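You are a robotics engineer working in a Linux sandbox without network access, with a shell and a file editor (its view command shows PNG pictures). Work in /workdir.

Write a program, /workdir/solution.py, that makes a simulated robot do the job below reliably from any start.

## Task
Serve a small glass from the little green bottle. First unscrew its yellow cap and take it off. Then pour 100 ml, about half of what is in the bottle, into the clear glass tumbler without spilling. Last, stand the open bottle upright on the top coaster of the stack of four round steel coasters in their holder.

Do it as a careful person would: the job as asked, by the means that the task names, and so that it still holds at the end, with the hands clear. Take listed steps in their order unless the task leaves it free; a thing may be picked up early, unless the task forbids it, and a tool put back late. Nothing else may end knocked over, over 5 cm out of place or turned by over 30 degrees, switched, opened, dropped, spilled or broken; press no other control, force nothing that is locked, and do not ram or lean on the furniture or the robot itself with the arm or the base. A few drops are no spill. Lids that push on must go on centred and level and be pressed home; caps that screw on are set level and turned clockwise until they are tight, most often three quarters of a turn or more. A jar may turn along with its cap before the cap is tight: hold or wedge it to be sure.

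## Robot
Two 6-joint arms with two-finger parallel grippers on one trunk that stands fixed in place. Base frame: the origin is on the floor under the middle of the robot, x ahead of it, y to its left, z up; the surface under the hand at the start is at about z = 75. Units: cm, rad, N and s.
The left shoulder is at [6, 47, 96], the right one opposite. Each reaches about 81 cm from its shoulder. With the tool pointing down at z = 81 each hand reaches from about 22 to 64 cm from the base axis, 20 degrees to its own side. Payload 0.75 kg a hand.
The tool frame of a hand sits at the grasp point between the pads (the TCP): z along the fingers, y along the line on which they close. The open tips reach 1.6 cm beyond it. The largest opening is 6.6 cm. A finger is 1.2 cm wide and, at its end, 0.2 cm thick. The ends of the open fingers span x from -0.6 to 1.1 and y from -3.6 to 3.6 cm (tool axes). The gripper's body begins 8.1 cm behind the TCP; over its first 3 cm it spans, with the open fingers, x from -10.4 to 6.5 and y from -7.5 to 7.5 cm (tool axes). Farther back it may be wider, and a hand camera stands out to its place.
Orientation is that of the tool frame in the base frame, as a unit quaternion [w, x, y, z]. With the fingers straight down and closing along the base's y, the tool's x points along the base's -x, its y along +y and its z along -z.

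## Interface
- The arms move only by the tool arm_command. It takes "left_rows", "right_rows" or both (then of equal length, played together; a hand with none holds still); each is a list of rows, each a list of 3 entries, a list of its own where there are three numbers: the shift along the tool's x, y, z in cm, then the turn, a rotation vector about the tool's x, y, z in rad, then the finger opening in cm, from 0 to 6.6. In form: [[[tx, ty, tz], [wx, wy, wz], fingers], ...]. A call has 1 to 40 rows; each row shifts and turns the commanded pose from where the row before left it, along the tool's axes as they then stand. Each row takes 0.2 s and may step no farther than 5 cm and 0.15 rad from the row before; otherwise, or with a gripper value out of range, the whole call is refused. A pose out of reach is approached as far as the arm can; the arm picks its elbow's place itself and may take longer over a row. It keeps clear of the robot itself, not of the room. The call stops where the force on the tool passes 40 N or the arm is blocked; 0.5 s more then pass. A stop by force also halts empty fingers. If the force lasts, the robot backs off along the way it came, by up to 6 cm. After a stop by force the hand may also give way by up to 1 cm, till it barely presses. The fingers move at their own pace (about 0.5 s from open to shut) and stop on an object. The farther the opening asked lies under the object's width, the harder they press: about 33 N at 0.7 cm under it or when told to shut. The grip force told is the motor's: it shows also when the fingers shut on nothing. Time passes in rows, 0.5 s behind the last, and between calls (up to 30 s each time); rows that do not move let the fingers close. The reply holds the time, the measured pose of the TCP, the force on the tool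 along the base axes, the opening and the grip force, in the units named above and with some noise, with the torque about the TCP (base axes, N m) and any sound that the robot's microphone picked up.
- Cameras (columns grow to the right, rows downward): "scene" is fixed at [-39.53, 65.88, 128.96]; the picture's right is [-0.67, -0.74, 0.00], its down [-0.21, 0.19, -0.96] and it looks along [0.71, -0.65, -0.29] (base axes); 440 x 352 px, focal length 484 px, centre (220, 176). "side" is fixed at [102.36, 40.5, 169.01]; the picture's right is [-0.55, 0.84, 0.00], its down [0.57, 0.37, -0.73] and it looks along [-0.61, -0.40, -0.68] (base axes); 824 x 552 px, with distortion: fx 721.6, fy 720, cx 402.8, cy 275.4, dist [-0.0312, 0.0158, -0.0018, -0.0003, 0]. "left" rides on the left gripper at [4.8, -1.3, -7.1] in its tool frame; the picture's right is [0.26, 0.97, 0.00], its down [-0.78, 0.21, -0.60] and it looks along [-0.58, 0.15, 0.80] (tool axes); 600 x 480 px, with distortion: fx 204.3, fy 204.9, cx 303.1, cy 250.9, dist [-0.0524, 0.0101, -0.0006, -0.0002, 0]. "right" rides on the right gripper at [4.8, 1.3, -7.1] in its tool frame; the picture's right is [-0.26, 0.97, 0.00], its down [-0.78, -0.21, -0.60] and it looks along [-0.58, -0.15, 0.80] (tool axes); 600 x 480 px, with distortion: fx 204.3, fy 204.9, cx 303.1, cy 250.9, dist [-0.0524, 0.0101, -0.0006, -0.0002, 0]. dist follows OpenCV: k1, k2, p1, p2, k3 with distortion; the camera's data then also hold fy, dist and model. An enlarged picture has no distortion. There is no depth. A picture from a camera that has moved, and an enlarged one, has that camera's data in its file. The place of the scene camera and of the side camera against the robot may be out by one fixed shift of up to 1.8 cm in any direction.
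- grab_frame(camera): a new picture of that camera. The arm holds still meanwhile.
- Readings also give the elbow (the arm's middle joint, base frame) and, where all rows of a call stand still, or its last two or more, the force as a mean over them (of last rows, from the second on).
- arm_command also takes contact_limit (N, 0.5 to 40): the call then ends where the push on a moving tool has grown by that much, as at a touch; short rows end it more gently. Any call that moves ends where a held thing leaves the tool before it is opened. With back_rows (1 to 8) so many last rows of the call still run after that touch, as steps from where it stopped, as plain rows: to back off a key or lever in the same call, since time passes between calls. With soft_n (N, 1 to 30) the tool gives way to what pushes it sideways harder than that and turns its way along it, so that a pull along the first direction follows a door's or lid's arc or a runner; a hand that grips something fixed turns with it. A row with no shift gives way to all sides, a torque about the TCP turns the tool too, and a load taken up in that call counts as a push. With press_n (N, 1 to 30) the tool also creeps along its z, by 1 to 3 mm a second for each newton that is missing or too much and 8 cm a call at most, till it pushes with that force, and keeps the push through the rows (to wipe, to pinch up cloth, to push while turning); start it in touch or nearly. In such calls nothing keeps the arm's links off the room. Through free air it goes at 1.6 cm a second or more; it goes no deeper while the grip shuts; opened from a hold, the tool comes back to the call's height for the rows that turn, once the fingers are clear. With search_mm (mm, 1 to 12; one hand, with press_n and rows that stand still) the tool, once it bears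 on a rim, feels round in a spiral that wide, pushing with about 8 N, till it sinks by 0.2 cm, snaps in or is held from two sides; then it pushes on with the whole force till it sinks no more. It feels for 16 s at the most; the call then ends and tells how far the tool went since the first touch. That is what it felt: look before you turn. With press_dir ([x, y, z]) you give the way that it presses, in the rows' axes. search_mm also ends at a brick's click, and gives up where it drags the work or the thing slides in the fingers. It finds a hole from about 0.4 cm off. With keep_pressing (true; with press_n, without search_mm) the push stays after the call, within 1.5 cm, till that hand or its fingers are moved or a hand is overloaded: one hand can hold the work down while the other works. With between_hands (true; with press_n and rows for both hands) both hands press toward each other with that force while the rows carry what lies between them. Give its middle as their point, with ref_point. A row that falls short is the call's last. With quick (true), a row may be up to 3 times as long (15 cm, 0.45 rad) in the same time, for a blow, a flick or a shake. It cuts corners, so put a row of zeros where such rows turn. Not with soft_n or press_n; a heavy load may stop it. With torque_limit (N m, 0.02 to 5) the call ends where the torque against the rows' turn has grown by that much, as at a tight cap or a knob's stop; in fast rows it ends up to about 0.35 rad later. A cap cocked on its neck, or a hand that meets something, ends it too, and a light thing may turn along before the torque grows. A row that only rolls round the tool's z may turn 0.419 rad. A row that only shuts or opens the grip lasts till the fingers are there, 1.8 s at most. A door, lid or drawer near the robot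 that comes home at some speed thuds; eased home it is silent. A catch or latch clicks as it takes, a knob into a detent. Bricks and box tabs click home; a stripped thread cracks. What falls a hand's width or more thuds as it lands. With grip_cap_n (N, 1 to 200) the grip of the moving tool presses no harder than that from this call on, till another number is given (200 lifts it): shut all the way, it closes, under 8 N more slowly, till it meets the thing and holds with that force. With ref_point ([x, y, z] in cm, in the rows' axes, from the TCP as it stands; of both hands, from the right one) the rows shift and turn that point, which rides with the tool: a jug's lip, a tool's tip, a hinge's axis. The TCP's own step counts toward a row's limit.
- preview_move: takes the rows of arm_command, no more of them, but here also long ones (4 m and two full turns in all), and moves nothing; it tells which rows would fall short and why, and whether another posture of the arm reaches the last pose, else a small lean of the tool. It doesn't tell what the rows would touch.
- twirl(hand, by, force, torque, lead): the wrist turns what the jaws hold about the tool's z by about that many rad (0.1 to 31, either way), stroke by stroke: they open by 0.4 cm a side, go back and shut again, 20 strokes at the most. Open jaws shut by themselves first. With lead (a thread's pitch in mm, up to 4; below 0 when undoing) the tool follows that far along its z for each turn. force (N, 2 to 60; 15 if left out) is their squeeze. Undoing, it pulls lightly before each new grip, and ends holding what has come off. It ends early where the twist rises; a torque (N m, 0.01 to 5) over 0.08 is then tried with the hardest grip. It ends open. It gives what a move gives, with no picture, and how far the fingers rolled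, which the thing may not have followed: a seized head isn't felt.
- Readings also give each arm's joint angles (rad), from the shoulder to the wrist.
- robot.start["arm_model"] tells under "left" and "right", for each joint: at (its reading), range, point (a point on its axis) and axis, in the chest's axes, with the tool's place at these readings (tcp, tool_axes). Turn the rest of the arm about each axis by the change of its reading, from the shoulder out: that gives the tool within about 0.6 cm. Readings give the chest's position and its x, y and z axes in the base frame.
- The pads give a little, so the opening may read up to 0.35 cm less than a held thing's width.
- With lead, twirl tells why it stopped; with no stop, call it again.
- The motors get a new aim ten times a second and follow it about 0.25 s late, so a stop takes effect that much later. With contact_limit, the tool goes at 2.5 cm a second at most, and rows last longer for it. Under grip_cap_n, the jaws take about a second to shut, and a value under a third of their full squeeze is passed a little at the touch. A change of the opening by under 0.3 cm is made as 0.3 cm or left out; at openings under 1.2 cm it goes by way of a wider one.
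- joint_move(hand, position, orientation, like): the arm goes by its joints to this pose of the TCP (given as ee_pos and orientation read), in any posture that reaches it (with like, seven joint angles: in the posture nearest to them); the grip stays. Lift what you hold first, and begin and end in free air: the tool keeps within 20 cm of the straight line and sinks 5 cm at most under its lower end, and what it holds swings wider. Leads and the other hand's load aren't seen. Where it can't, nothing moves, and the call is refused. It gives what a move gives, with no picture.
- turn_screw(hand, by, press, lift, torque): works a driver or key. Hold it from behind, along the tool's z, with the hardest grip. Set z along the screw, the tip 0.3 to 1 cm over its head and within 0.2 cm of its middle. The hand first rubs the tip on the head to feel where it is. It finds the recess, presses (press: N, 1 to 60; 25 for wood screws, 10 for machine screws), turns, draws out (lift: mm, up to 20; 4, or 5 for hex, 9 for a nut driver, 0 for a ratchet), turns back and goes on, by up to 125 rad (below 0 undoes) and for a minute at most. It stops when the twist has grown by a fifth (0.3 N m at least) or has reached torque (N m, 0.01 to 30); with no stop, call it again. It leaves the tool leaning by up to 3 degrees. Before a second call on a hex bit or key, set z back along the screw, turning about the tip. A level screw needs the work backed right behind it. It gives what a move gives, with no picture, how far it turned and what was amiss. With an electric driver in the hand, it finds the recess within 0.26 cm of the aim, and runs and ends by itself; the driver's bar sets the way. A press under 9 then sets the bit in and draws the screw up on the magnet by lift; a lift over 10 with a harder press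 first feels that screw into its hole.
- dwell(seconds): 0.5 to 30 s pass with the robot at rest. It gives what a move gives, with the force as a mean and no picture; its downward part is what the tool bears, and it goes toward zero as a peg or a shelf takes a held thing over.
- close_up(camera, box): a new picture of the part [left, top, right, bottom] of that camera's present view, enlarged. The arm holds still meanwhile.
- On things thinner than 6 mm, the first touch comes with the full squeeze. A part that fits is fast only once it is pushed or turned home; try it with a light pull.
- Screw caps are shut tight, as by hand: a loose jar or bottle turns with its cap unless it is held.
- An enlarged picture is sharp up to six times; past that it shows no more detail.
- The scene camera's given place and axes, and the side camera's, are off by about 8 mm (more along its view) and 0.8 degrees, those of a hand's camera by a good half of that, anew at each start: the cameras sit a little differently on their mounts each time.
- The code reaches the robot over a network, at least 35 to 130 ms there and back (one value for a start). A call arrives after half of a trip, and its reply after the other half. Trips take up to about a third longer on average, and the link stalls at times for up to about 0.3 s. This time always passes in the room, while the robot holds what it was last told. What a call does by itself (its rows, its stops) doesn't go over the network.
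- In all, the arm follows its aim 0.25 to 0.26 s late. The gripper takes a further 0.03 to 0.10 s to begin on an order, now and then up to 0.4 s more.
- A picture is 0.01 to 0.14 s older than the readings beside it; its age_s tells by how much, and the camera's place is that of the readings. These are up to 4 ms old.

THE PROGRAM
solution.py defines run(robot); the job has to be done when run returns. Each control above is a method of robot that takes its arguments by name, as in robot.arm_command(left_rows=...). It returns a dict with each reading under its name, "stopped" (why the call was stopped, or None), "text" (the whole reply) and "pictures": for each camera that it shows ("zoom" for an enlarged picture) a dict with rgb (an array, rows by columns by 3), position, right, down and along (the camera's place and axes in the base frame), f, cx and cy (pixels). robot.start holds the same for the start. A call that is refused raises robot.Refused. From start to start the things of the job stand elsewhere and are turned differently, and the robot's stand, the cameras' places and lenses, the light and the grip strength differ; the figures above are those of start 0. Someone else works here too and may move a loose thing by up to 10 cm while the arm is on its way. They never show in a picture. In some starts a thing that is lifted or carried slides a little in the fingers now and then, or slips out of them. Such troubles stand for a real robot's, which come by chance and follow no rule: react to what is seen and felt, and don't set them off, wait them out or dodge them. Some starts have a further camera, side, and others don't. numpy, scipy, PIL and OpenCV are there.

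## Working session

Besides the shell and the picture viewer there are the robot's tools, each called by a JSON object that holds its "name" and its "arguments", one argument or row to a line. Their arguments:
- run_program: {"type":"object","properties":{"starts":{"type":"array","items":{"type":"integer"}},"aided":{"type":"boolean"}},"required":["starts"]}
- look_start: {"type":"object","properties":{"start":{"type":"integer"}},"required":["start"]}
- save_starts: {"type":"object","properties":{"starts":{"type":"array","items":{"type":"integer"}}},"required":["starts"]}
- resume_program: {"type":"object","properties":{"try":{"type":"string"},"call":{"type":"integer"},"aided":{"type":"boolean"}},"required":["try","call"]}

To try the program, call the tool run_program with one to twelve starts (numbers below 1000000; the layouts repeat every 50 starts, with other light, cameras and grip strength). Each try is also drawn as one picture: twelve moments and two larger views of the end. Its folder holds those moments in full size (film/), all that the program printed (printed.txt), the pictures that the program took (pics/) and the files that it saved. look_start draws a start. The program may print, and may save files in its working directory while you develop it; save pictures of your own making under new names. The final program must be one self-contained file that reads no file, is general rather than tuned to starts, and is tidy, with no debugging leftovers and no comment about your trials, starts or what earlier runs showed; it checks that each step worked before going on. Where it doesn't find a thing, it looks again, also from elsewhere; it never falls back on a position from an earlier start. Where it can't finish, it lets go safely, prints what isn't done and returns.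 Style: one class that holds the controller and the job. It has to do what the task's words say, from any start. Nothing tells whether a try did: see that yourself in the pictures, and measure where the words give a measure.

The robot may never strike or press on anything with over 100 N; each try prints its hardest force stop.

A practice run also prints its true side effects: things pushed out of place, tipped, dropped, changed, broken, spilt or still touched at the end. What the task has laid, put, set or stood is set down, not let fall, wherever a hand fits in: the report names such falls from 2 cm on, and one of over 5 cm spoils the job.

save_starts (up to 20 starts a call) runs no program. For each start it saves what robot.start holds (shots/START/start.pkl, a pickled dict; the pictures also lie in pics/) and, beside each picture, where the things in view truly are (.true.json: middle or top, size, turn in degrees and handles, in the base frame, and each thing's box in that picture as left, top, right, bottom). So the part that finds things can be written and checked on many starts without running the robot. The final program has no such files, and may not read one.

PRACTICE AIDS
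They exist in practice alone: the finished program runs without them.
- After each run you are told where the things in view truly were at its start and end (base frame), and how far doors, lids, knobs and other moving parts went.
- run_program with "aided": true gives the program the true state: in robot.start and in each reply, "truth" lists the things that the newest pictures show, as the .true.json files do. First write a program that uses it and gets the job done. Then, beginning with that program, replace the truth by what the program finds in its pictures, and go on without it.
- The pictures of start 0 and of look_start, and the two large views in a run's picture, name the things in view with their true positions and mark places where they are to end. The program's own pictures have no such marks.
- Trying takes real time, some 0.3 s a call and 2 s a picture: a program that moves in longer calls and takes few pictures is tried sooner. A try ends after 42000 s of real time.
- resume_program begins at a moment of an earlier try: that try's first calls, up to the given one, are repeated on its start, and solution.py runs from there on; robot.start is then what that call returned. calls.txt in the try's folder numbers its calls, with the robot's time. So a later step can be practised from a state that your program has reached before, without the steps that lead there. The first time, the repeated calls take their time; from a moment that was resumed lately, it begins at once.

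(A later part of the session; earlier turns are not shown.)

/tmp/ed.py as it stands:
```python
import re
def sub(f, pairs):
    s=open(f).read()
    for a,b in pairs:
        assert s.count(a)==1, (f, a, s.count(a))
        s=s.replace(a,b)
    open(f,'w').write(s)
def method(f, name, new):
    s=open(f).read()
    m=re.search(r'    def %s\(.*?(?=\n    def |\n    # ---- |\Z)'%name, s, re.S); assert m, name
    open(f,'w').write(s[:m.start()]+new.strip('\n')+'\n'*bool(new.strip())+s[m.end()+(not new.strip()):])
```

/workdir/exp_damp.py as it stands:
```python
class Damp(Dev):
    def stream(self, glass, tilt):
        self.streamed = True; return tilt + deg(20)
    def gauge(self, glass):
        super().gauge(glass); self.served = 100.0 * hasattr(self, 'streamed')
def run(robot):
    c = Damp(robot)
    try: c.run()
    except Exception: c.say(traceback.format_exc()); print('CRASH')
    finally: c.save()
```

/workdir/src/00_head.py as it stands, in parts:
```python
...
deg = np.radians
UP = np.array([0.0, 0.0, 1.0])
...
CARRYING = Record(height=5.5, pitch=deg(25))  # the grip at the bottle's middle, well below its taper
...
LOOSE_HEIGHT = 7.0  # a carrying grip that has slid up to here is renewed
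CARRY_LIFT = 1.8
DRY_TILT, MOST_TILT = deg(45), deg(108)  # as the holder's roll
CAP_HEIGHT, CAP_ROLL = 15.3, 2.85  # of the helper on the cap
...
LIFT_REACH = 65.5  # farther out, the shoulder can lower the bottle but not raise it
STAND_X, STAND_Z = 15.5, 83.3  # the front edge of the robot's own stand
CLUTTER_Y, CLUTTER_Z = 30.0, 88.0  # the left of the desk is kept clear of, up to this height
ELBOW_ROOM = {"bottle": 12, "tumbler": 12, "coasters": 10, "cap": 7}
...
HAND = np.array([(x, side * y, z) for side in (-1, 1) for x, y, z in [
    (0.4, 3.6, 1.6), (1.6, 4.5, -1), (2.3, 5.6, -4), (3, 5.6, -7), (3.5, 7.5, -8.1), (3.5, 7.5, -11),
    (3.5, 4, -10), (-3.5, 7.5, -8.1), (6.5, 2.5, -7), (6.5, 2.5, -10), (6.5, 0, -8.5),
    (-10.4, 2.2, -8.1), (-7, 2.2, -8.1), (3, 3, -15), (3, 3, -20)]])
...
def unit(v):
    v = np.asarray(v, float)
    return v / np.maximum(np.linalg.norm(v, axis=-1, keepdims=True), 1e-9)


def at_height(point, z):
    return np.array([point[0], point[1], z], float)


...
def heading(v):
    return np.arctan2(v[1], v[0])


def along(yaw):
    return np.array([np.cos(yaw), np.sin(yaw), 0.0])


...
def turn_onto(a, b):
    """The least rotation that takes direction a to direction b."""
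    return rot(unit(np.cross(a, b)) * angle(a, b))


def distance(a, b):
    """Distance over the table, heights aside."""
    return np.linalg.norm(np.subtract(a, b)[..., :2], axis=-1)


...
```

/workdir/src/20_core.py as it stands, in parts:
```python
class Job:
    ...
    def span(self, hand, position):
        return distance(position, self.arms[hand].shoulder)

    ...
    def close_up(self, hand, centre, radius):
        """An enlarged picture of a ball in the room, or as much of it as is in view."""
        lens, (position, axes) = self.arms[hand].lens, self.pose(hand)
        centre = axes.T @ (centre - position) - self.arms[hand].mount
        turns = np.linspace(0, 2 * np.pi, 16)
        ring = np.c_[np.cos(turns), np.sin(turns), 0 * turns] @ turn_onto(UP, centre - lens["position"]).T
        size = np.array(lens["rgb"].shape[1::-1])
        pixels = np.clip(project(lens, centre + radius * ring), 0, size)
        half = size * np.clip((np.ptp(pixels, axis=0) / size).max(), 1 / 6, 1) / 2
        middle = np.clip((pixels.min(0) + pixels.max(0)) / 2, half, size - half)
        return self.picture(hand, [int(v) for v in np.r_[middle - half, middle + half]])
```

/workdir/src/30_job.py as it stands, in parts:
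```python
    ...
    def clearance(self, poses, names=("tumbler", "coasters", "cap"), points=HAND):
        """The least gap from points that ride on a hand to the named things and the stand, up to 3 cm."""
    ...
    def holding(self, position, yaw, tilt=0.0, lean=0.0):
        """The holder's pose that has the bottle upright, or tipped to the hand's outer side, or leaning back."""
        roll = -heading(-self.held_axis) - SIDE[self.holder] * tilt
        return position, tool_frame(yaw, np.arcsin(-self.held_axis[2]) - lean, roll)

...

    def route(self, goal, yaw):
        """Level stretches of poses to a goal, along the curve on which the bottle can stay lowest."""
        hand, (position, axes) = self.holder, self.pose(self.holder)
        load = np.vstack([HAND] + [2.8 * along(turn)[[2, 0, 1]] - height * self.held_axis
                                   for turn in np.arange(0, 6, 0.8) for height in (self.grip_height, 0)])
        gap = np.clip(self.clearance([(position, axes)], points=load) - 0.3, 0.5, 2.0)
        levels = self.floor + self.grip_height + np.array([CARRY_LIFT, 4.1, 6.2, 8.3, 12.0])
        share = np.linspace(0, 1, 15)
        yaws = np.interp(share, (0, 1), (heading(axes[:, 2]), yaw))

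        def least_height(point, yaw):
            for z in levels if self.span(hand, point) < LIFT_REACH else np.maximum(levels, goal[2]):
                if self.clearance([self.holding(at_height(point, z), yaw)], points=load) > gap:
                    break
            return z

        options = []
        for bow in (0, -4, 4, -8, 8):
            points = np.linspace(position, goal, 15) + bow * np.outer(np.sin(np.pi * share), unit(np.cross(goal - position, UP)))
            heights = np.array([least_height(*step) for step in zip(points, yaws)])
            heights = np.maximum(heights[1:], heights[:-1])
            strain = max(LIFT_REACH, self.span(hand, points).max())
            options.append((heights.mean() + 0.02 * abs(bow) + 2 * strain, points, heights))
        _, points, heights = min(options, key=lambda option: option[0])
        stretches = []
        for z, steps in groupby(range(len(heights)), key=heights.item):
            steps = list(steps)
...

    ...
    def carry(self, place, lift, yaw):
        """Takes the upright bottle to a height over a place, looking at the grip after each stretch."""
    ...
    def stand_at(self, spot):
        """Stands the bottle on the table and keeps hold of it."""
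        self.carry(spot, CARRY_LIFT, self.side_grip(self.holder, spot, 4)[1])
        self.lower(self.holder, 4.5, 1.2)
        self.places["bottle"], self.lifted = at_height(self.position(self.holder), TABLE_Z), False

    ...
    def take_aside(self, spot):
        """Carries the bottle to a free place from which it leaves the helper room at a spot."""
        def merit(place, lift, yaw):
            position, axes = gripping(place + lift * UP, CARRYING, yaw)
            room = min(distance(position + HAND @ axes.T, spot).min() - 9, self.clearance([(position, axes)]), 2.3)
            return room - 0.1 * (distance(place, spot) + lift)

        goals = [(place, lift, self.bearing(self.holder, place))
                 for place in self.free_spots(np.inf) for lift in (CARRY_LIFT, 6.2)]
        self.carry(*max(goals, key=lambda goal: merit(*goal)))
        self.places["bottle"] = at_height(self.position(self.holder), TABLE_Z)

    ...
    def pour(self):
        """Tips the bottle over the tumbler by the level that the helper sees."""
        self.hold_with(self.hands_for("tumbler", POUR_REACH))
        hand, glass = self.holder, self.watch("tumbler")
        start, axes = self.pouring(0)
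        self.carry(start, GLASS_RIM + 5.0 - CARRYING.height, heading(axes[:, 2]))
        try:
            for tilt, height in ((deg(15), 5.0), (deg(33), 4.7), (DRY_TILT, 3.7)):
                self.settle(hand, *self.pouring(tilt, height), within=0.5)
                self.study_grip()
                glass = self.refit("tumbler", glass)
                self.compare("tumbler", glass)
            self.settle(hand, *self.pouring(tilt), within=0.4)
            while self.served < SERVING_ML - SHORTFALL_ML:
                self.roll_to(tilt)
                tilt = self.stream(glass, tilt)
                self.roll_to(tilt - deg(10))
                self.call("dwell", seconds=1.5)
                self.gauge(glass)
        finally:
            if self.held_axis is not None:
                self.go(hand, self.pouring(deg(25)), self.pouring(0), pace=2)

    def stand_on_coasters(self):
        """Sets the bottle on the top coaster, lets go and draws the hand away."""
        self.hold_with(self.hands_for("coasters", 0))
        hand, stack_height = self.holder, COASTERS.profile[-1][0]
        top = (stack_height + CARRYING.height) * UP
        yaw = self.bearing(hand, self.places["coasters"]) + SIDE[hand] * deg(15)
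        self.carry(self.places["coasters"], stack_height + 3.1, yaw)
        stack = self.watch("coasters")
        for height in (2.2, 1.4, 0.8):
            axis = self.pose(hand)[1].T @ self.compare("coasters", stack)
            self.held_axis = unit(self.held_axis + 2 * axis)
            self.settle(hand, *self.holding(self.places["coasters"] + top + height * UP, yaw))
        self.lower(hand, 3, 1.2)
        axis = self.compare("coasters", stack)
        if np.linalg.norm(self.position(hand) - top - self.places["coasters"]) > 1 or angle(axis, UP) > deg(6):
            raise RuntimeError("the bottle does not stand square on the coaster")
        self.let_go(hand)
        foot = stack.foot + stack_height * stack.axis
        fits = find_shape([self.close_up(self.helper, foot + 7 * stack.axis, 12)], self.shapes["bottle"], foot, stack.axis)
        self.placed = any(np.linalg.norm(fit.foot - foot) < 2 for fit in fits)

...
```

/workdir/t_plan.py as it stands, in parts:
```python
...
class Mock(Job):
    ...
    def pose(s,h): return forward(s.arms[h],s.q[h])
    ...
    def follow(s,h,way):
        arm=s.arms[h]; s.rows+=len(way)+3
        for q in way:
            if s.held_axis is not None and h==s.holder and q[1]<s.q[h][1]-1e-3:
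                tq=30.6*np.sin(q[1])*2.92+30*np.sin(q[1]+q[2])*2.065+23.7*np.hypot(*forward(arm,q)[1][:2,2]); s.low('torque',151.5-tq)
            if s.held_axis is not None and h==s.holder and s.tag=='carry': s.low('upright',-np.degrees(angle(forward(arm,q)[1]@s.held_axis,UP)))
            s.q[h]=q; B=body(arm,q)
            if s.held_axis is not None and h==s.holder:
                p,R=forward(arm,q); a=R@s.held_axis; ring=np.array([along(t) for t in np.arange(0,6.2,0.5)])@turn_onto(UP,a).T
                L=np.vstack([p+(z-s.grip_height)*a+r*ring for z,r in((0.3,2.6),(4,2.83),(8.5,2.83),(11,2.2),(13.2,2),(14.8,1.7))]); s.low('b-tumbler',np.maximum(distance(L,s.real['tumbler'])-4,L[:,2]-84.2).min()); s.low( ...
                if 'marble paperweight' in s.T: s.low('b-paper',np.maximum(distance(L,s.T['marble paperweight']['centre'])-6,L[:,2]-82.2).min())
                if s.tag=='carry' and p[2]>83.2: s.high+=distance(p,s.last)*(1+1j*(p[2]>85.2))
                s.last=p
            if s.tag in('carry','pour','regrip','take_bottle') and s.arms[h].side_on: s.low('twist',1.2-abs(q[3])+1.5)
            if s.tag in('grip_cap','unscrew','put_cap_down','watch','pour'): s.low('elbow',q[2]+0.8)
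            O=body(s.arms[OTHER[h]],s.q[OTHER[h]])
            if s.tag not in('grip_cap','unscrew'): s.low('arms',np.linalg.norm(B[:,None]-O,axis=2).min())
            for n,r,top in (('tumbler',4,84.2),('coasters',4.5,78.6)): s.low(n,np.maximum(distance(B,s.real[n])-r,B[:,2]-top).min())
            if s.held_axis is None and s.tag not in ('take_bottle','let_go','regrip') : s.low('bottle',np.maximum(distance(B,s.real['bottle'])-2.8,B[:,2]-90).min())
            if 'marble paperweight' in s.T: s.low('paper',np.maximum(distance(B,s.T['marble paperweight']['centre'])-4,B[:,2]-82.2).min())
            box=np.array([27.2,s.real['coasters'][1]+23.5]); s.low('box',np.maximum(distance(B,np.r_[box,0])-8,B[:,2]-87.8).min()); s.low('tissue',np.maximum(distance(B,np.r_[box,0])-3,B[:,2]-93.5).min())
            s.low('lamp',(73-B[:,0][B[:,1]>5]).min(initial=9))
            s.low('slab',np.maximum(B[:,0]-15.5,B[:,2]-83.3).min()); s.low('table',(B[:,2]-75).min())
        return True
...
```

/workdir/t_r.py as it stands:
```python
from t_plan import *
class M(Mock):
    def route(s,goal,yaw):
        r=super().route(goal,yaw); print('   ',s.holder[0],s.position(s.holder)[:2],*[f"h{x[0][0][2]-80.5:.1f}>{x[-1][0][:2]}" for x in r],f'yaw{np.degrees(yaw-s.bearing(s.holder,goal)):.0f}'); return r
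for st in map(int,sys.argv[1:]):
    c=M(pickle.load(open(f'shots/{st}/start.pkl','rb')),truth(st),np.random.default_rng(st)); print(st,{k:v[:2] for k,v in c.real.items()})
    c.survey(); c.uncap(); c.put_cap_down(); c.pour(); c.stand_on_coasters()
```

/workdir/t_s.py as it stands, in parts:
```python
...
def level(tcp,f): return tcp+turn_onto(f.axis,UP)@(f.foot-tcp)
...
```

```bash
cd /workdir; cat > /tmp/e2.py <<'E'
exec(open('/tmp/ed.py').read())
f='src/30_job.py'
sub('src/00_head.py',[("CARRY_LIFT = 1.8\n","LIFTS = Record(table=1.8, cap=4.1, coasters=5.8, tumbler=12.0)  # of the bottle's foot, to pass over these\n")])
sub(f,[("""        load = np.vstack([HAND] + [2.8 * along(turn)[[2, 0, 1]] - height * self.held_axis
                                   for turn in np.arange(0, 6, 0.8) for height in (self.grip_height, 0)])
""","""        load = np.vstack([HAND] + [ring(self.held_axis, 2.8) - depth * self.held_axis for depth in (self.grip_height, 0)])
"""),
("np.array([CARRY_LIFT, 4.1, 6.2, 8.3, 12.0])","np.array(list(vars(LIFTS).values()))"),
("self.carry(spot, CARRY_LIFT,","self.carry(spot, LIFTS.table,"),("(CARRY_LIFT, 6.2)","(LIFTS.table, LIFTS.coasters)"),
("stack_height + 3.1, yaw","LIFTS.coasters, yaw"),("GLASS_RIM + 5.0 - CARRYING.height","LIFTS.coasters"),
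("((deg(15), 5.0), (deg(33), 4.7), (DRY_TILT, 3.7))","((deg(15), 4.5), (deg(33), 4.5), (DRY_TILT, 3.7))"),
("for height in (2.2, 1.4, 0.8)","for height in (2.0, 1.4, 0.8)")])
sub('src/00_head.py',[('''def distance(a, b)''','''def ring(axis, radius):
    """Points of a circle round an axis through the origin."""
    return radius * np.array([along(turn) for turn in np.linspace(0, 2 * np.pi, 13)]) @ turn_onto(UP, axis).T


def distance(a, b)''')])
sub('src/20_core.py',[("""        turns = np.linspace(0, 2 * np.pi, 16)
        ring = np.c_[np.cos(turns), np.sin(turns), 0 * turns] @ turn_onto(UP, centre - lens["position"]).T
""",""),("centre + radius * ring)","centre + ring(centre - lens[\"position\"], radius))")])
sub('t_plan.py',[("ring=np.array","rg=np.array"),("r*ring","r*rg")])
E
python3 /tmp/e2.py; python3 t_r.py 0 7 14 6 1; python3 t_plan.py | sed 's/cap\[[^]]*\] aside\[[^]]*\]//' | cut -c1-200
```

```text
0 {'bottle': array([49.3,  3.4]), 'tumbler': array([ 44.4, -10.3]), 'coasters': array([46., 14.])}
    l [49.2  3.2] h1.7>[33.3 -4.1] h1.7>[33.3 -4.1] yaw0
    l [33.  -4.2] h1.7>[30.3  9.4] h1.7>[30.3  9.4] yaw0
    l [30.3  9.4] h1.7>[31.   3.7] h4.0>[ 33.  -11.6] h5.7>[ 33.8 -17.4] h5.7>[ 33.8 -17.4] yaw-12
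    l [ 31.8 -13.2] h1.7>[ 32.8 -11.3] h4.0>[38.9  0.3] h1.7>[40.9  4.2] h5.7>[46.  13.8] h5.7>[46.  13.8] yaw15
7 {'bottle': array([34.1, -9.3]), 'tumbler': array([48.6, -2. ]), 'coasters': array([46., 14.])}
    l [34.2 -9.3] h1.7>[30.5  7.2] h1.7>[30.5  7.2] yaw0
    l [30.5  7.2] h1.7>[32.8  2.2] h4.0>[38.2 -9.1] h11.9>[ 38.8 -10.3] h5.7>[ 38.8 -10.3] yaw-12
    l [ 38.3 -10. ] h4.0>[34.1  2.6] h1.7>[37.8  8.9] h5.7>[45.9 13.8] h5.7>[45.9 13.8] yaw15
14 {'bottle': array([34.4,  1.9]), 'tumbler': array([50.6, -3. ]), 'coasters': array([46., 19.])}
    l [34.8  1.7] h1.7>[37.4 -5.9] h1.7>[37.4 -5.9] yaw0
    l [37.4 -5.9] h1.7>[31.4  4.6] h1.7>[31.4  4.6] yaw0
    l [31.4  4.6] h1.7>[36.9  1.4] h4.0>[41.1 -7.3] h5.7>[ 41.  -12.1] h5.7>[ 41.  -12.1] yaw-12
    l [39.5 -9.3] h4.0>[41.8  0.6] h1.7>[43.6  8.5] h5.7>[45.5 16.4] h11.9>[45.9 18.4] h5.7>[45.9 18.4] yaw15
6 {'bottle': array([ 40.4, -11.3]), 'tumbler': array([50.7, -0.9]), 'coasters': array([46., 14.])}
    r [ 40.7 -11. ] h1.7>[37.7  6.8] h1.7>[37.7  6.8] yaw0
    r [37.4  6.6] h1.7>[31.7 -3.7] h1.7>[31.7 -3.7] yaw0
    r [31.7 -3.7] h1.7>[31.  8.] h4.0>[37.1  8.7] h5.7>[39.1  8.6] h11.9>[41.2  8.3] h5.7>[41.2  8.3] yaw12
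    r [41.1  8.3] h11.9>[40.7  7.6] h5.7>[40.   6.3] h4.0>[36.4 -0.2] h1.7>[36.1 -0.8] h1.7>[36.1 -0.8] yaw0
    l [36.3 -1.2] h1.7>[36.2  0.4] h4.0>[37.6  8.5] h5.7>[45.7 14.1] h5.7>[45.7 14.1] yaw15
1 {'bottle': array([38.5,  0.8]), 'tumbler': array([59.4, -6.1]), 'coasters': array([46., 19.])}
    r [39.3  0.7] h1.7>[37.6  6.3] h1.7>[37.6  6.3] yaw0
    r [38.   6.2] h1.7>[31.6 -4.2] h1.7>[31.6 -4.2] yaw0
    r [31.6 -4.2] h1.7>[49.6  1.4] h5.7>[50.7  2.8] h11.9>[51.8  4.2] h5.7>[51.8  4.2] yaw12
    r [49.6  1.9] h1.7>[48.3  0.3] h1.7>[48.3  0.3] yaw0
    l [48.6 -0.1] h1.7>[43.3 10.2] h5.7>[45.4 17.4] h11.9>[46.1 18.8] h5.7>[46.1 18.8] yaw15
0 124s high52/23 left spot[33.3 -4.1]  l-t l-c spot[45.7 13.9] {'coasters': (1.3, 'take_bottle'), 'twist': (1.4, 'carry'), 'torque': (1.7, 'carry'), 'upright': (-28.0, 'carry'), 'b-edge': (-3.5, 'pour
1 148s high18/18 right spot[37.6  6.3]  r-t spot[48.3  0.3] left l-c spot[45.5 19. ] {'twist': (1.4, 'carry'), 'torque': (3.8, 'pour'), 'b-edge': (2.1, 'carry')} 
2 123s high19/19 left spot[37.5 -6. ]  l-t l-c spot[45.7 18.8] {'torque': (3.5, 'pour'), 'elbow': (1.4, 'watch')} 
3 137s high17/12 right spot[37.4  6.3]  r-t spot[35.5 -1.3] left l-c spot[45.7 14. ] {} 
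4 106s high28/13 left  l-t l-c spot[46.2 18.8] {} 
5 119s high12/12 left spot[37.3 -5.5]  l-t l-c spot[45.7 18.8] {'coasters': (0.8, 'take_bottle')} 
6 148s high40/18 right spot[37.7  6.8]  r-t spot[36.1 -0.8] left l-c spot[45.7 13.8] {} 
7 111s high39/13 left  l-t l-c spot[46.1 13.9] {'twist': (1.4, 'carry'), 'b-edge': (3.5, 'carry')} 
8 147s high28/25 right spot[37.3  6.2]  r-t spot[34.6 -2.8] left l-c spot[46.  14.1] {'twist': (1.2, 'carry'), 'upright': (-29.0, 'carry')} 
9 146s high24/20 right spot[37.9  6.1]  r-t spot[33.5 -0.2] left l-c spot[46.  13.8] {'twist': (1.2, 'carry'), 'torque': (3.3, 'carry')} 
10 125s high52/22 left spot[32.9 -3.7]  l-t l-c spot[45.7 14. ] {'twist': (1.3, 'carry'), 'torque': (3.1, 'carry'), 'b-edge': (-3.6, 'pour')} 
11 122s high35/19 left spot[36.4 -5.5]  l-t l-c spot[46.4 13.7] {'torque': (3.2, 'pour')} 
12 141s high17/17 right spot[37.9  6.7]  r-t spot[36.2 -2.5] left l-c spot[45.7 14.2] {'twist': (1.4, 'carry'), 'torque': (4.9, 'pour')} 
13 146s high25/20 right spot[38.6  7.4]  r-t spot[35.4 -1.4] left l-c spot[46.3 13.7] {'twist': (1.4, 'carry'), 'upright': (-27.0, 'carry'), 'b-edge': (3.4, 'carry')} 
14 117s high40/19 left spot[37.4 -5.9]  l-t l-c spot[46.1 19.2] {'b-edge': (0.3, 'pour')} 
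15 133s high27/27 left spot[36.1 -5. ]  l-t l-c spot[46.1 19. ] {'twist': (1.4, 'carry'), 'torque': (-4.3, 'pour'), 'upright': (-29.0, 'carry')} 
16 127s high29/15 left spot[36.4 -5.2]  l-t l-c spot[45.6 19.3] {} 
17 132s high27/20 left spot[35.9 -4.8]  l-t l-c spot[46.3 18.8] {'twist': (1.4, 'carry'), 'torque': (5.5, 'carry'), 'b-edge': (2.6, 'carry')} 
18 117s high15/15 left spot[37.6 -5.8]  l-t l-c spot[46.1 18.8] {} 
19 151s high36/24 right spot[38.4  6.4]  r-t spot[36.8 -2.7] left l-c spot[45.9 13.7] {'twist': (1.1, 'carry'), 'torque': (-0.3, 'pour'), 'upright': (-28.0, 'carry')} 
20 146s high31/18 right spot[37.5  6.5]  r-t spot[35.8 -0.9] left l-c spot[46.  18.8] {'torque': (4.4, 'pour'), 'b-edge': (2.1, 'carry'), 'elbow': (1.4, 'watch')} 
21 123s high42/17 left  l-t l-c spot[46.  14.1] {'b-edge': (2.5, 'carry')} 
22 135s high37/21 left spot[37.1 -6.5]  l-t l-c spot[45.9 14.1] {'twist': (0.8, 'carry'), 'torque': (1.6, 'pour'), 'upright': (-26.0, 'carry')} 
23 135s high15/11 right spot[37.7  7.2]  r-t spot[36.4 -0.3] left l-c spot[45.8 13.8] {} 
24 173s high14/13 left spot[38.9 -6.7]  spot[37.4  2.3] right r-t spot[36.1  2.1] left l-c spot[46.  19.1] {'coasters': (1.0, 'take_bottle'), 'b-edge': (3.6, 'carry')} 
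25 131s high11/10 right spot[38.3  7.4]  r-t spot[36.7 -1.4] left l-c spot[46.1 13.9] {} 
26 147s high28/16 right spot[38.2  6.6]  r-t spot[36.9 -0.9] left l-c spot[46.1 19.1] {'b-edge': (2.6, 'carry')} 
27 121s high29/15 left  l-t l-c spot[46.5 14.1] {} 
28 139s high16/16 right spot[38.2  7.5]  r-t spot[36.3 -1.5] left l-c spot[45.8 14.3] {} 
29 131s high34/17 left spot[35.4 -4.5]  l-t l-c spot[46.4 18.9] {'b-edge': (2.9, 'pour')} 
```

```bash
cd /workdir; cat > /tmp/e3.py <<'E'
exec(open('/tmp/ed.py').read())
f='src/30_job.py'
sub(f,[("""        gap = np.clip(self.clearance([(position, axes)], points=load) - 0.3, 0.5, 2.0)
""","""        ends = [(pose[0], self.clearance([pose], points=load)) for pose in ((position, axes), self.holding(goal, yaw))]
"""),
("""            for z in levels if""","""            gap = min(2.0, *(max(0.3, room - 0.3) + 0.2 * distance(point, end) for end, room in ends))
            for z in levels if""")])
E
python3 /tmp/e3.py; python3 t_r.py 7 14 6 1 22; python3 t_plan.py | sed 's/cap\[[^]]*\] aside\[[^]]*\]//; s/spot\[[^]]*\]//g' | cut -c1-200; ./mk.sh exp_damp.py
```

```text
7 {'bottle': array([34.1, -9.3]), 'tumbler': array([48.6, -2. ]), 'coasters': array([46., 14.])}
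    l [34.2 -9.3] h1.7>[30.5  7.2] h1.7>[30.5  7.2] yaw0
    l [30.5  7.2] h1.7>[32.8  2.2] h4.0>[38.2 -9.1] h5.7>[ 38.8 -10.3] h5.7>[ 38.8 -10.3] yaw-12
    l [ 38.3 -10. ] h4.0>[34.1  2.6] h1.7>[37.8  8.9] h5.7>[45.9 13.8] h5.7>[45.9 13.8] yaw15
14 {'bottle': array([34.4,  1.9]), 'tumbler': array([50.6, -3. ]), 'coasters': array([46., 19.])}
    l [34.8  1.7] h1.7>[37.4 -5.9] h1.7>[37.4 -5.9] yaw0
    l [37.4 -5.9] h1.7>[31.4  4.6] h1.7>[31.4  4.6] yaw0
    l [31.4  4.6] h1.7>[36.9  1.4] h4.0>[41.1 -7.3] h5.7>[ 41.  -12.1] h5.7>[ 41.  -12.1] yaw-12
    l [39.5 -9.3] h4.0>[34.8  2.2] h1.7>[38.  11.9] h5.7>[45.9 18.4] h5.7>[45.9 18.4] yaw15
6 {'bottle': array([ 40.4, -11.3]), 'tumbler': array([50.7, -0.9]), 'coasters': array([46., 14.])}
    r [ 40.7 -11. ] h1.7>[37.7  6.8] h1.7>[37.7  6.8] yaw0
    r [37.4  6.6] h1.7>[31.7 -3.7] h1.7>[31.7 -3.7] yaw0
    r [31.7 -3.7] h1.7>[31.  8.] h4.0>[37.1  8.7] h5.7>[41.2  8.3] h5.7>[41.2  8.3] yaw12
    r [41.1  8.3] h11.9>[40.7  7.6] h5.7>[40.   6.3] h4.0>[36.4 -0.2] h1.7>[36.1 -0.8] h1.7>[36.1 -0.8] yaw0
    l [36.3 -1.2] h4.0>[36.2 12.4] h5.7>[45.7 14.1] h5.7>[45.7 14.1] yaw15
1 {'bottle': array([38.5,  0.8]), 'tumbler': array([59.4, -6.1]), 'coasters': array([46., 19.])}
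    r [39.3  0.7] h1.7>[37.6  6.3] h1.7>[37.6  6.3] yaw0
    r [38.   6.2] h1.7>[31.6 -4.2] h1.7>[31.6 -4.2] yaw0
    r [31.6 -4.2] h1.7>[49.6  1.4] h5.7>[51.8  4.2] h5.7>[51.8  4.2] yaw12
    r [49.6  1.9] h1.7>[48.3  0.3] h1.7>[48.3  0.3] yaw0
    l [48.6 -0.1] h1.7>[44.8  4.9] h4.0>[43.4  8.9] h5.7>[45.4 17.4] h11.9>[46.1 18.8] h5.7>[46.1 18.8] yaw15
22 {'bottle': array([39.8,  1.3]), 'tumbler': array([52.8, -2.6]), 'coasters': array([46., 14.])}
    l [40.6  1. ] h1.7>[37.1 -6.5] h1.7>[37.1 -6.5] yaw0
    l [36.7 -6.8] h1.7>[31.1  4. ] h1.7>[31.1  4. ] yaw0
    l [31.1  4. ] h1.7>[38.4  0.5] h4.0>[42.8 -7.1] h5.7>[ 43.4 -12.1] h5.7>[ 43.4 -12.1] yaw-12
    l [41.1 -8.3] h4.0>[42.4 -2. ] h1.7>[43.7  4.3] h5.7>[45.8 13.8] h5.7>[45.8 13.8] yaw15
0 124s high52/23 left   l-t l-c  {'coasters': (1.3, 'take_bottle'), 'twist': (1.4, 'carry'), 'torque': (1.7, 'carry'), 'upright': (-28.0, 'carry'), 'b-edge': (-3.5, 'pour')} 
1 145s high23/18 right   r-t  left l-c  {'torque': (3.8, 'pour'), 'b-edge': (2.1, 'carry')} 
2 119s high18/18 left   l-t l-c  {'torque': (3.5, 'pour'), 'elbow': (1.4, 'watch')} 
3 137s high17/12 right   r-t  left l-c  {} 
4 106s high28/13 left  l-t l-c  {} 
5 119s high14/14 left   l-t l-c  {'coasters': (0.8, 'take_bottle')} 
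6 143s high45/17 right   r-t  left l-c  {} 
7 108s high38/12 left  l-t l-c  {'b-edge': (3.5, 'carry')} 
8 147s high28/25 right   r-t  left l-c  {'twist': (1.2, 'carry'), 'upright': (-29.0, 'carry')} 
9 141s high24/20 right   r-t  left l-c  {'torque': (3.3, 'carry')} 
10 120s high52/21 left   l-t l-c  {'torque': (3.1, 'carry'), 'b-edge': (-3.6, 'pour')} 
11 122s high35/19 left   l-t l-c  {'torque': (3.2, 'pour')} 
12 137s high16/16 right   r-t  left l-c  {'torque': (4.9, 'pour')} 
13 146s high25/20 right   r-t  left l-c  {'twist': (1.4, 'carry'), 'upright': (-27.0, 'carry'), 'b-edge': (3.4, 'carry')} 
14 114s high42/19 left   l-t l-c  {'b-edge': (0.3, 'pour')} 
15 133s high27/27 left   l-t l-c  {'twist': (1.4, 'carry'), 'torque': (-4.3, 'pour'), 'upright': (-29.0, 'carry')} 
16 124s high28/13 left   l-t l-c  {} 
17 128s high26/19 left   l-t l-c  {'b-edge': (2.8, 'pour')} 
18 117s high15/15 left   l-t l-c  {} 
19 146s high36/24 right   r-t  left l-c  {'torque': (-0.3, 'pour'), 'upright': (-28.0, 'carry')} 
20 146s high31/18 right   r-t  left l-c  {'torque': (4.4, 'pour'), 'b-edge': (2.1, 'carry'), 'elbow': (1.4, 'watch')} 
21 123s high42/17 left  l-t l-c  {'b-edge': (2.5, 'carry')} 
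22 130s high37/20 left   l-t l-c  {'twist': (1.3, 'carry'), 'torque': (1.6, 'pour'), 'upright': (-26.0, 'carry')} 
23 135s high15/11 right   r-t  left l-c  {} 
24 170s high12/12 left    right r-t  left l-c  {'coasters': (1.0, 'take_bottle'), 'b-edge': (3.6, 'carry')} 
25 131s high11/10 right   r-t  left l-c  {} 
26 143s high28/16 right   r-t  left l-c  {'b-edge': (2.6, 'carry')} 
27 117s high28/13 left  l-t l-c  {} 
28 139s high16/16 right   r-t  left l-c  {} 
29 131s high34/17 left   l-t l-c  {'b-edge': (2.9, 'pour')} 
1139 solution.py
```

```bash
cd /workdir; cat > /tmp/e4.py <<'E'
exec(open('/tmp/ed.py').read())
f='src/30_job.py'
method(f,'route','''
    def route(self, goal, yaw):
        """Level stretches of poses to a goal, along the curve on which the bottle can stay lowest."""
        hand, (position, axes) = self.holder, self.pose(self.holder)
        load = np.vstack([HAND] + [ring(self.held_axis, 2.8) - depth * self.held_axis for depth in (self.grip_height, 0)])
        levels = self.floor + self.grip_height + np.array(list(vars(LIFTS).values()))
        share = np.linspace(0, 1, 15)
        yaws = np.interp(share, (0, 1), (heading(axes[:, 2]), yaw))
        sideways = np.outer(np.sin(np.pi * share), unit(np.cross(goal - position, UP)))

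        def best_level(point, yaw):
            heights = levels if self.span(hand, point) < LIFT_REACH else np.maximum(levels, goal[2])
            gaps = [min(2.0, self.clearance([self.holding(at_height(point, z), yaw)], points=load)) for z in heights]
            return max(zip(heights, gaps), key=lambda level: level[1] - 0.2 * level[0])

        options = []
        for bow in (0, -4, 4, -8, 8):
            points = np.linspace(position, goal, len(share)) + bow * sideways
            heights, gaps = np.transpose([best_level(*step) for step in zip(points, yaws)])
            heights = np.maximum(heights[1:], heights[:-1])
            strain = max(LIFT_REACH, self.span(hand, points).max())
            options.append((heights.mean() - 2 * gaps.min() + 0.02 * abs(bow) + 2 * strain, points, heights))
        _, points, heights = min(options, key=lambda option: option[0])
        stretches = []
        for z, steps in groupby(range(len(heights)), key=heights.item):
            steps = list(steps)
            stretches.append([self.holding(at_height(points[k], z), yaws[k]) for k in steps + [steps[-1] + 1]])
        return stretches + [[self.holding(goal, yaw)]]
''')
E
python3 /tmp/e4.py; python3 t_r.py $(seq 0 29) | grep -c h11; python3 t_r.py 6 1; python3 t_plan.py | sed 's/cap\[[^]]*\] aside\[[^]]*\]//; s/spot\[[^]]*\]//g; s/.\(twist\|b-edge\|upright\).: ([^)]*),\?//g' | cut -c1-200; ./mk.sh exp_damp.py
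```

```text
11
6 {'bottle': array([ 40.4, -11.3]), 'tumbler': array([50.7, -0.9]), 'coasters': array([46., 14.])}
    r [ 40.7 -11. ] h1.7>[37.7  6.8] h1.7>[37.7  6.8] yaw0
    r [37.4  6.6] h1.7>[31.7 -3.7] h1.7>[31.7 -3.7] yaw0
    r [31.7 -3.7] h1.7>[31.  8.] h4.0>[37.1  8.7] h5.7>[41.2  8.3] h5.7>[41.2  8.3] yaw12
    r [41.1  8.3] h5.7>[38.8  7.8] h4.0>[35.6  0.2] h1.7>[36.1 -0.8] h1.7>[36.1 -0.8] yaw0
    l [36.3 -1.2] h4.0>[36.2 12.4] h5.7>[45.7 14.1] h5.7>[45.7 14.1] yaw15
1 {'bottle': array([38.5,  0.8]), 'tumbler': array([59.4, -6.1]), 'coasters': array([46., 19.])}
    r [39.3  0.7] h1.7>[37.6  6.3] h1.7>[37.6  6.3] yaw0
    r [38.   6.2] h1.7>[31.6 -4.2] h1.7>[31.6 -4.2] yaw0
    r [31.6 -4.2] h1.7>[49.6  1.4] h5.7>[51.8  4.2] h5.7>[51.8  4.2] yaw12
    r [49.6  1.9] h1.7>[48.3  0.3] h1.7>[48.3  0.3] yaw0
    l [48.6 -0.1] h1.7>[44.2  6.2] h4.0>[43.3 10.2] h5.7>[45.4 17.4] h11.9>[46.1 18.8] h5.7>[46.1 18.8] yaw15
0 126s high52/22 left   l-t l-c  {'coasters': (1.3, 'take_bottle'),  'torque': (1.7, 'carry'),  } 
1 145s high21/17 right   r-t  left l-c  {'torque': (3.8, 'pour'), } 
2 119s high16/16 left   l-t l-c  {'torque': (3.5, 'pour'), 'elbow': (1.4, 'watch')} 
3 137s high17/12 right   r-t  left l-c  {} 
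4 104s high29/10 left  l-t l-c  {} 
5 119s high12/12 left   l-t l-c  {'coasters': (0.8, 'take_bottle')} 
6 140s high48/16 right   r-t  left l-c  {} 
7 108s high38/12 left  l-t l-c  {} 
8 145s high24/24 right   r-t  left l-c  { } 
9 141s high23/20 right   r-t  left l-c  {'torque': (3.3, 'carry')} 
10 123s high51/20 left   l-t l-c  {'torque': (3.1, 'carry'), } 
11 115s high17/17 left   l-t l-c  {'torque': (3.2, 'pour')} 
12 137s high16/16 right   r-t  left l-c  {'torque': (4.9, 'pour')} 
13 146s high25/20 right   r-t  left l-c  {  } 
14 114s high40/19 left   l-t l-c  {} 
15 133s high25/25 left   l-t l-c  { 'torque': (-4.3, 'pour'), } 
16 122s high26/11 left   l-t l-c  {} 
17 127s high24/19 left   l-t l-c  {} 
18 117s high13/13 left   l-t l-c  {} 
19 142s high20/20 right   r-t  left l-c  {'torque': (-0.3, 'pour'), } 
20 146s high22/17 right   r-t  left l-c  {'torque': (4.4, 'pour'),  'elbow': (1.4, 'watch')} 
21 122s high38/15 left  l-t l-c  {} 
22 133s high36/24 left   l-t l-c  { 'torque': (1.6, 'pour'),  } 
23 133s high14/10 right   r-t  left l-c  {} 
24 169s high15/11 left    right r-t  left l-c  {'coasters': (1.0, 'take_bottle'), } 
25 134s high14/10 right   r-t  left l-c  {} 
26 141s high19/16 right   r-t  left l-c  {} 
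27 114s high26/10 left  l-t l-c  {} 
28 141s high29/16 right   r-t  left l-c  {} 
29 125s high17/17 left   l-t l-c  {} 
1137 solution.py
```

```bash
cd /workdir; sed -i 's/CLUTTER_Y, CLUTTER_Z = 30.0, 88.0/CLUTTER_Y, CLUTTER_Z = 32.0, 88.0/' src/00_head.py; python3 t_r.py $(seq 0 29) | grep  h11; python3 t_plan.py | grep -c "box\|tissue\|ERR"; ./mk.sh exp_damp.py
```

```text
0
1137 solution.py
```

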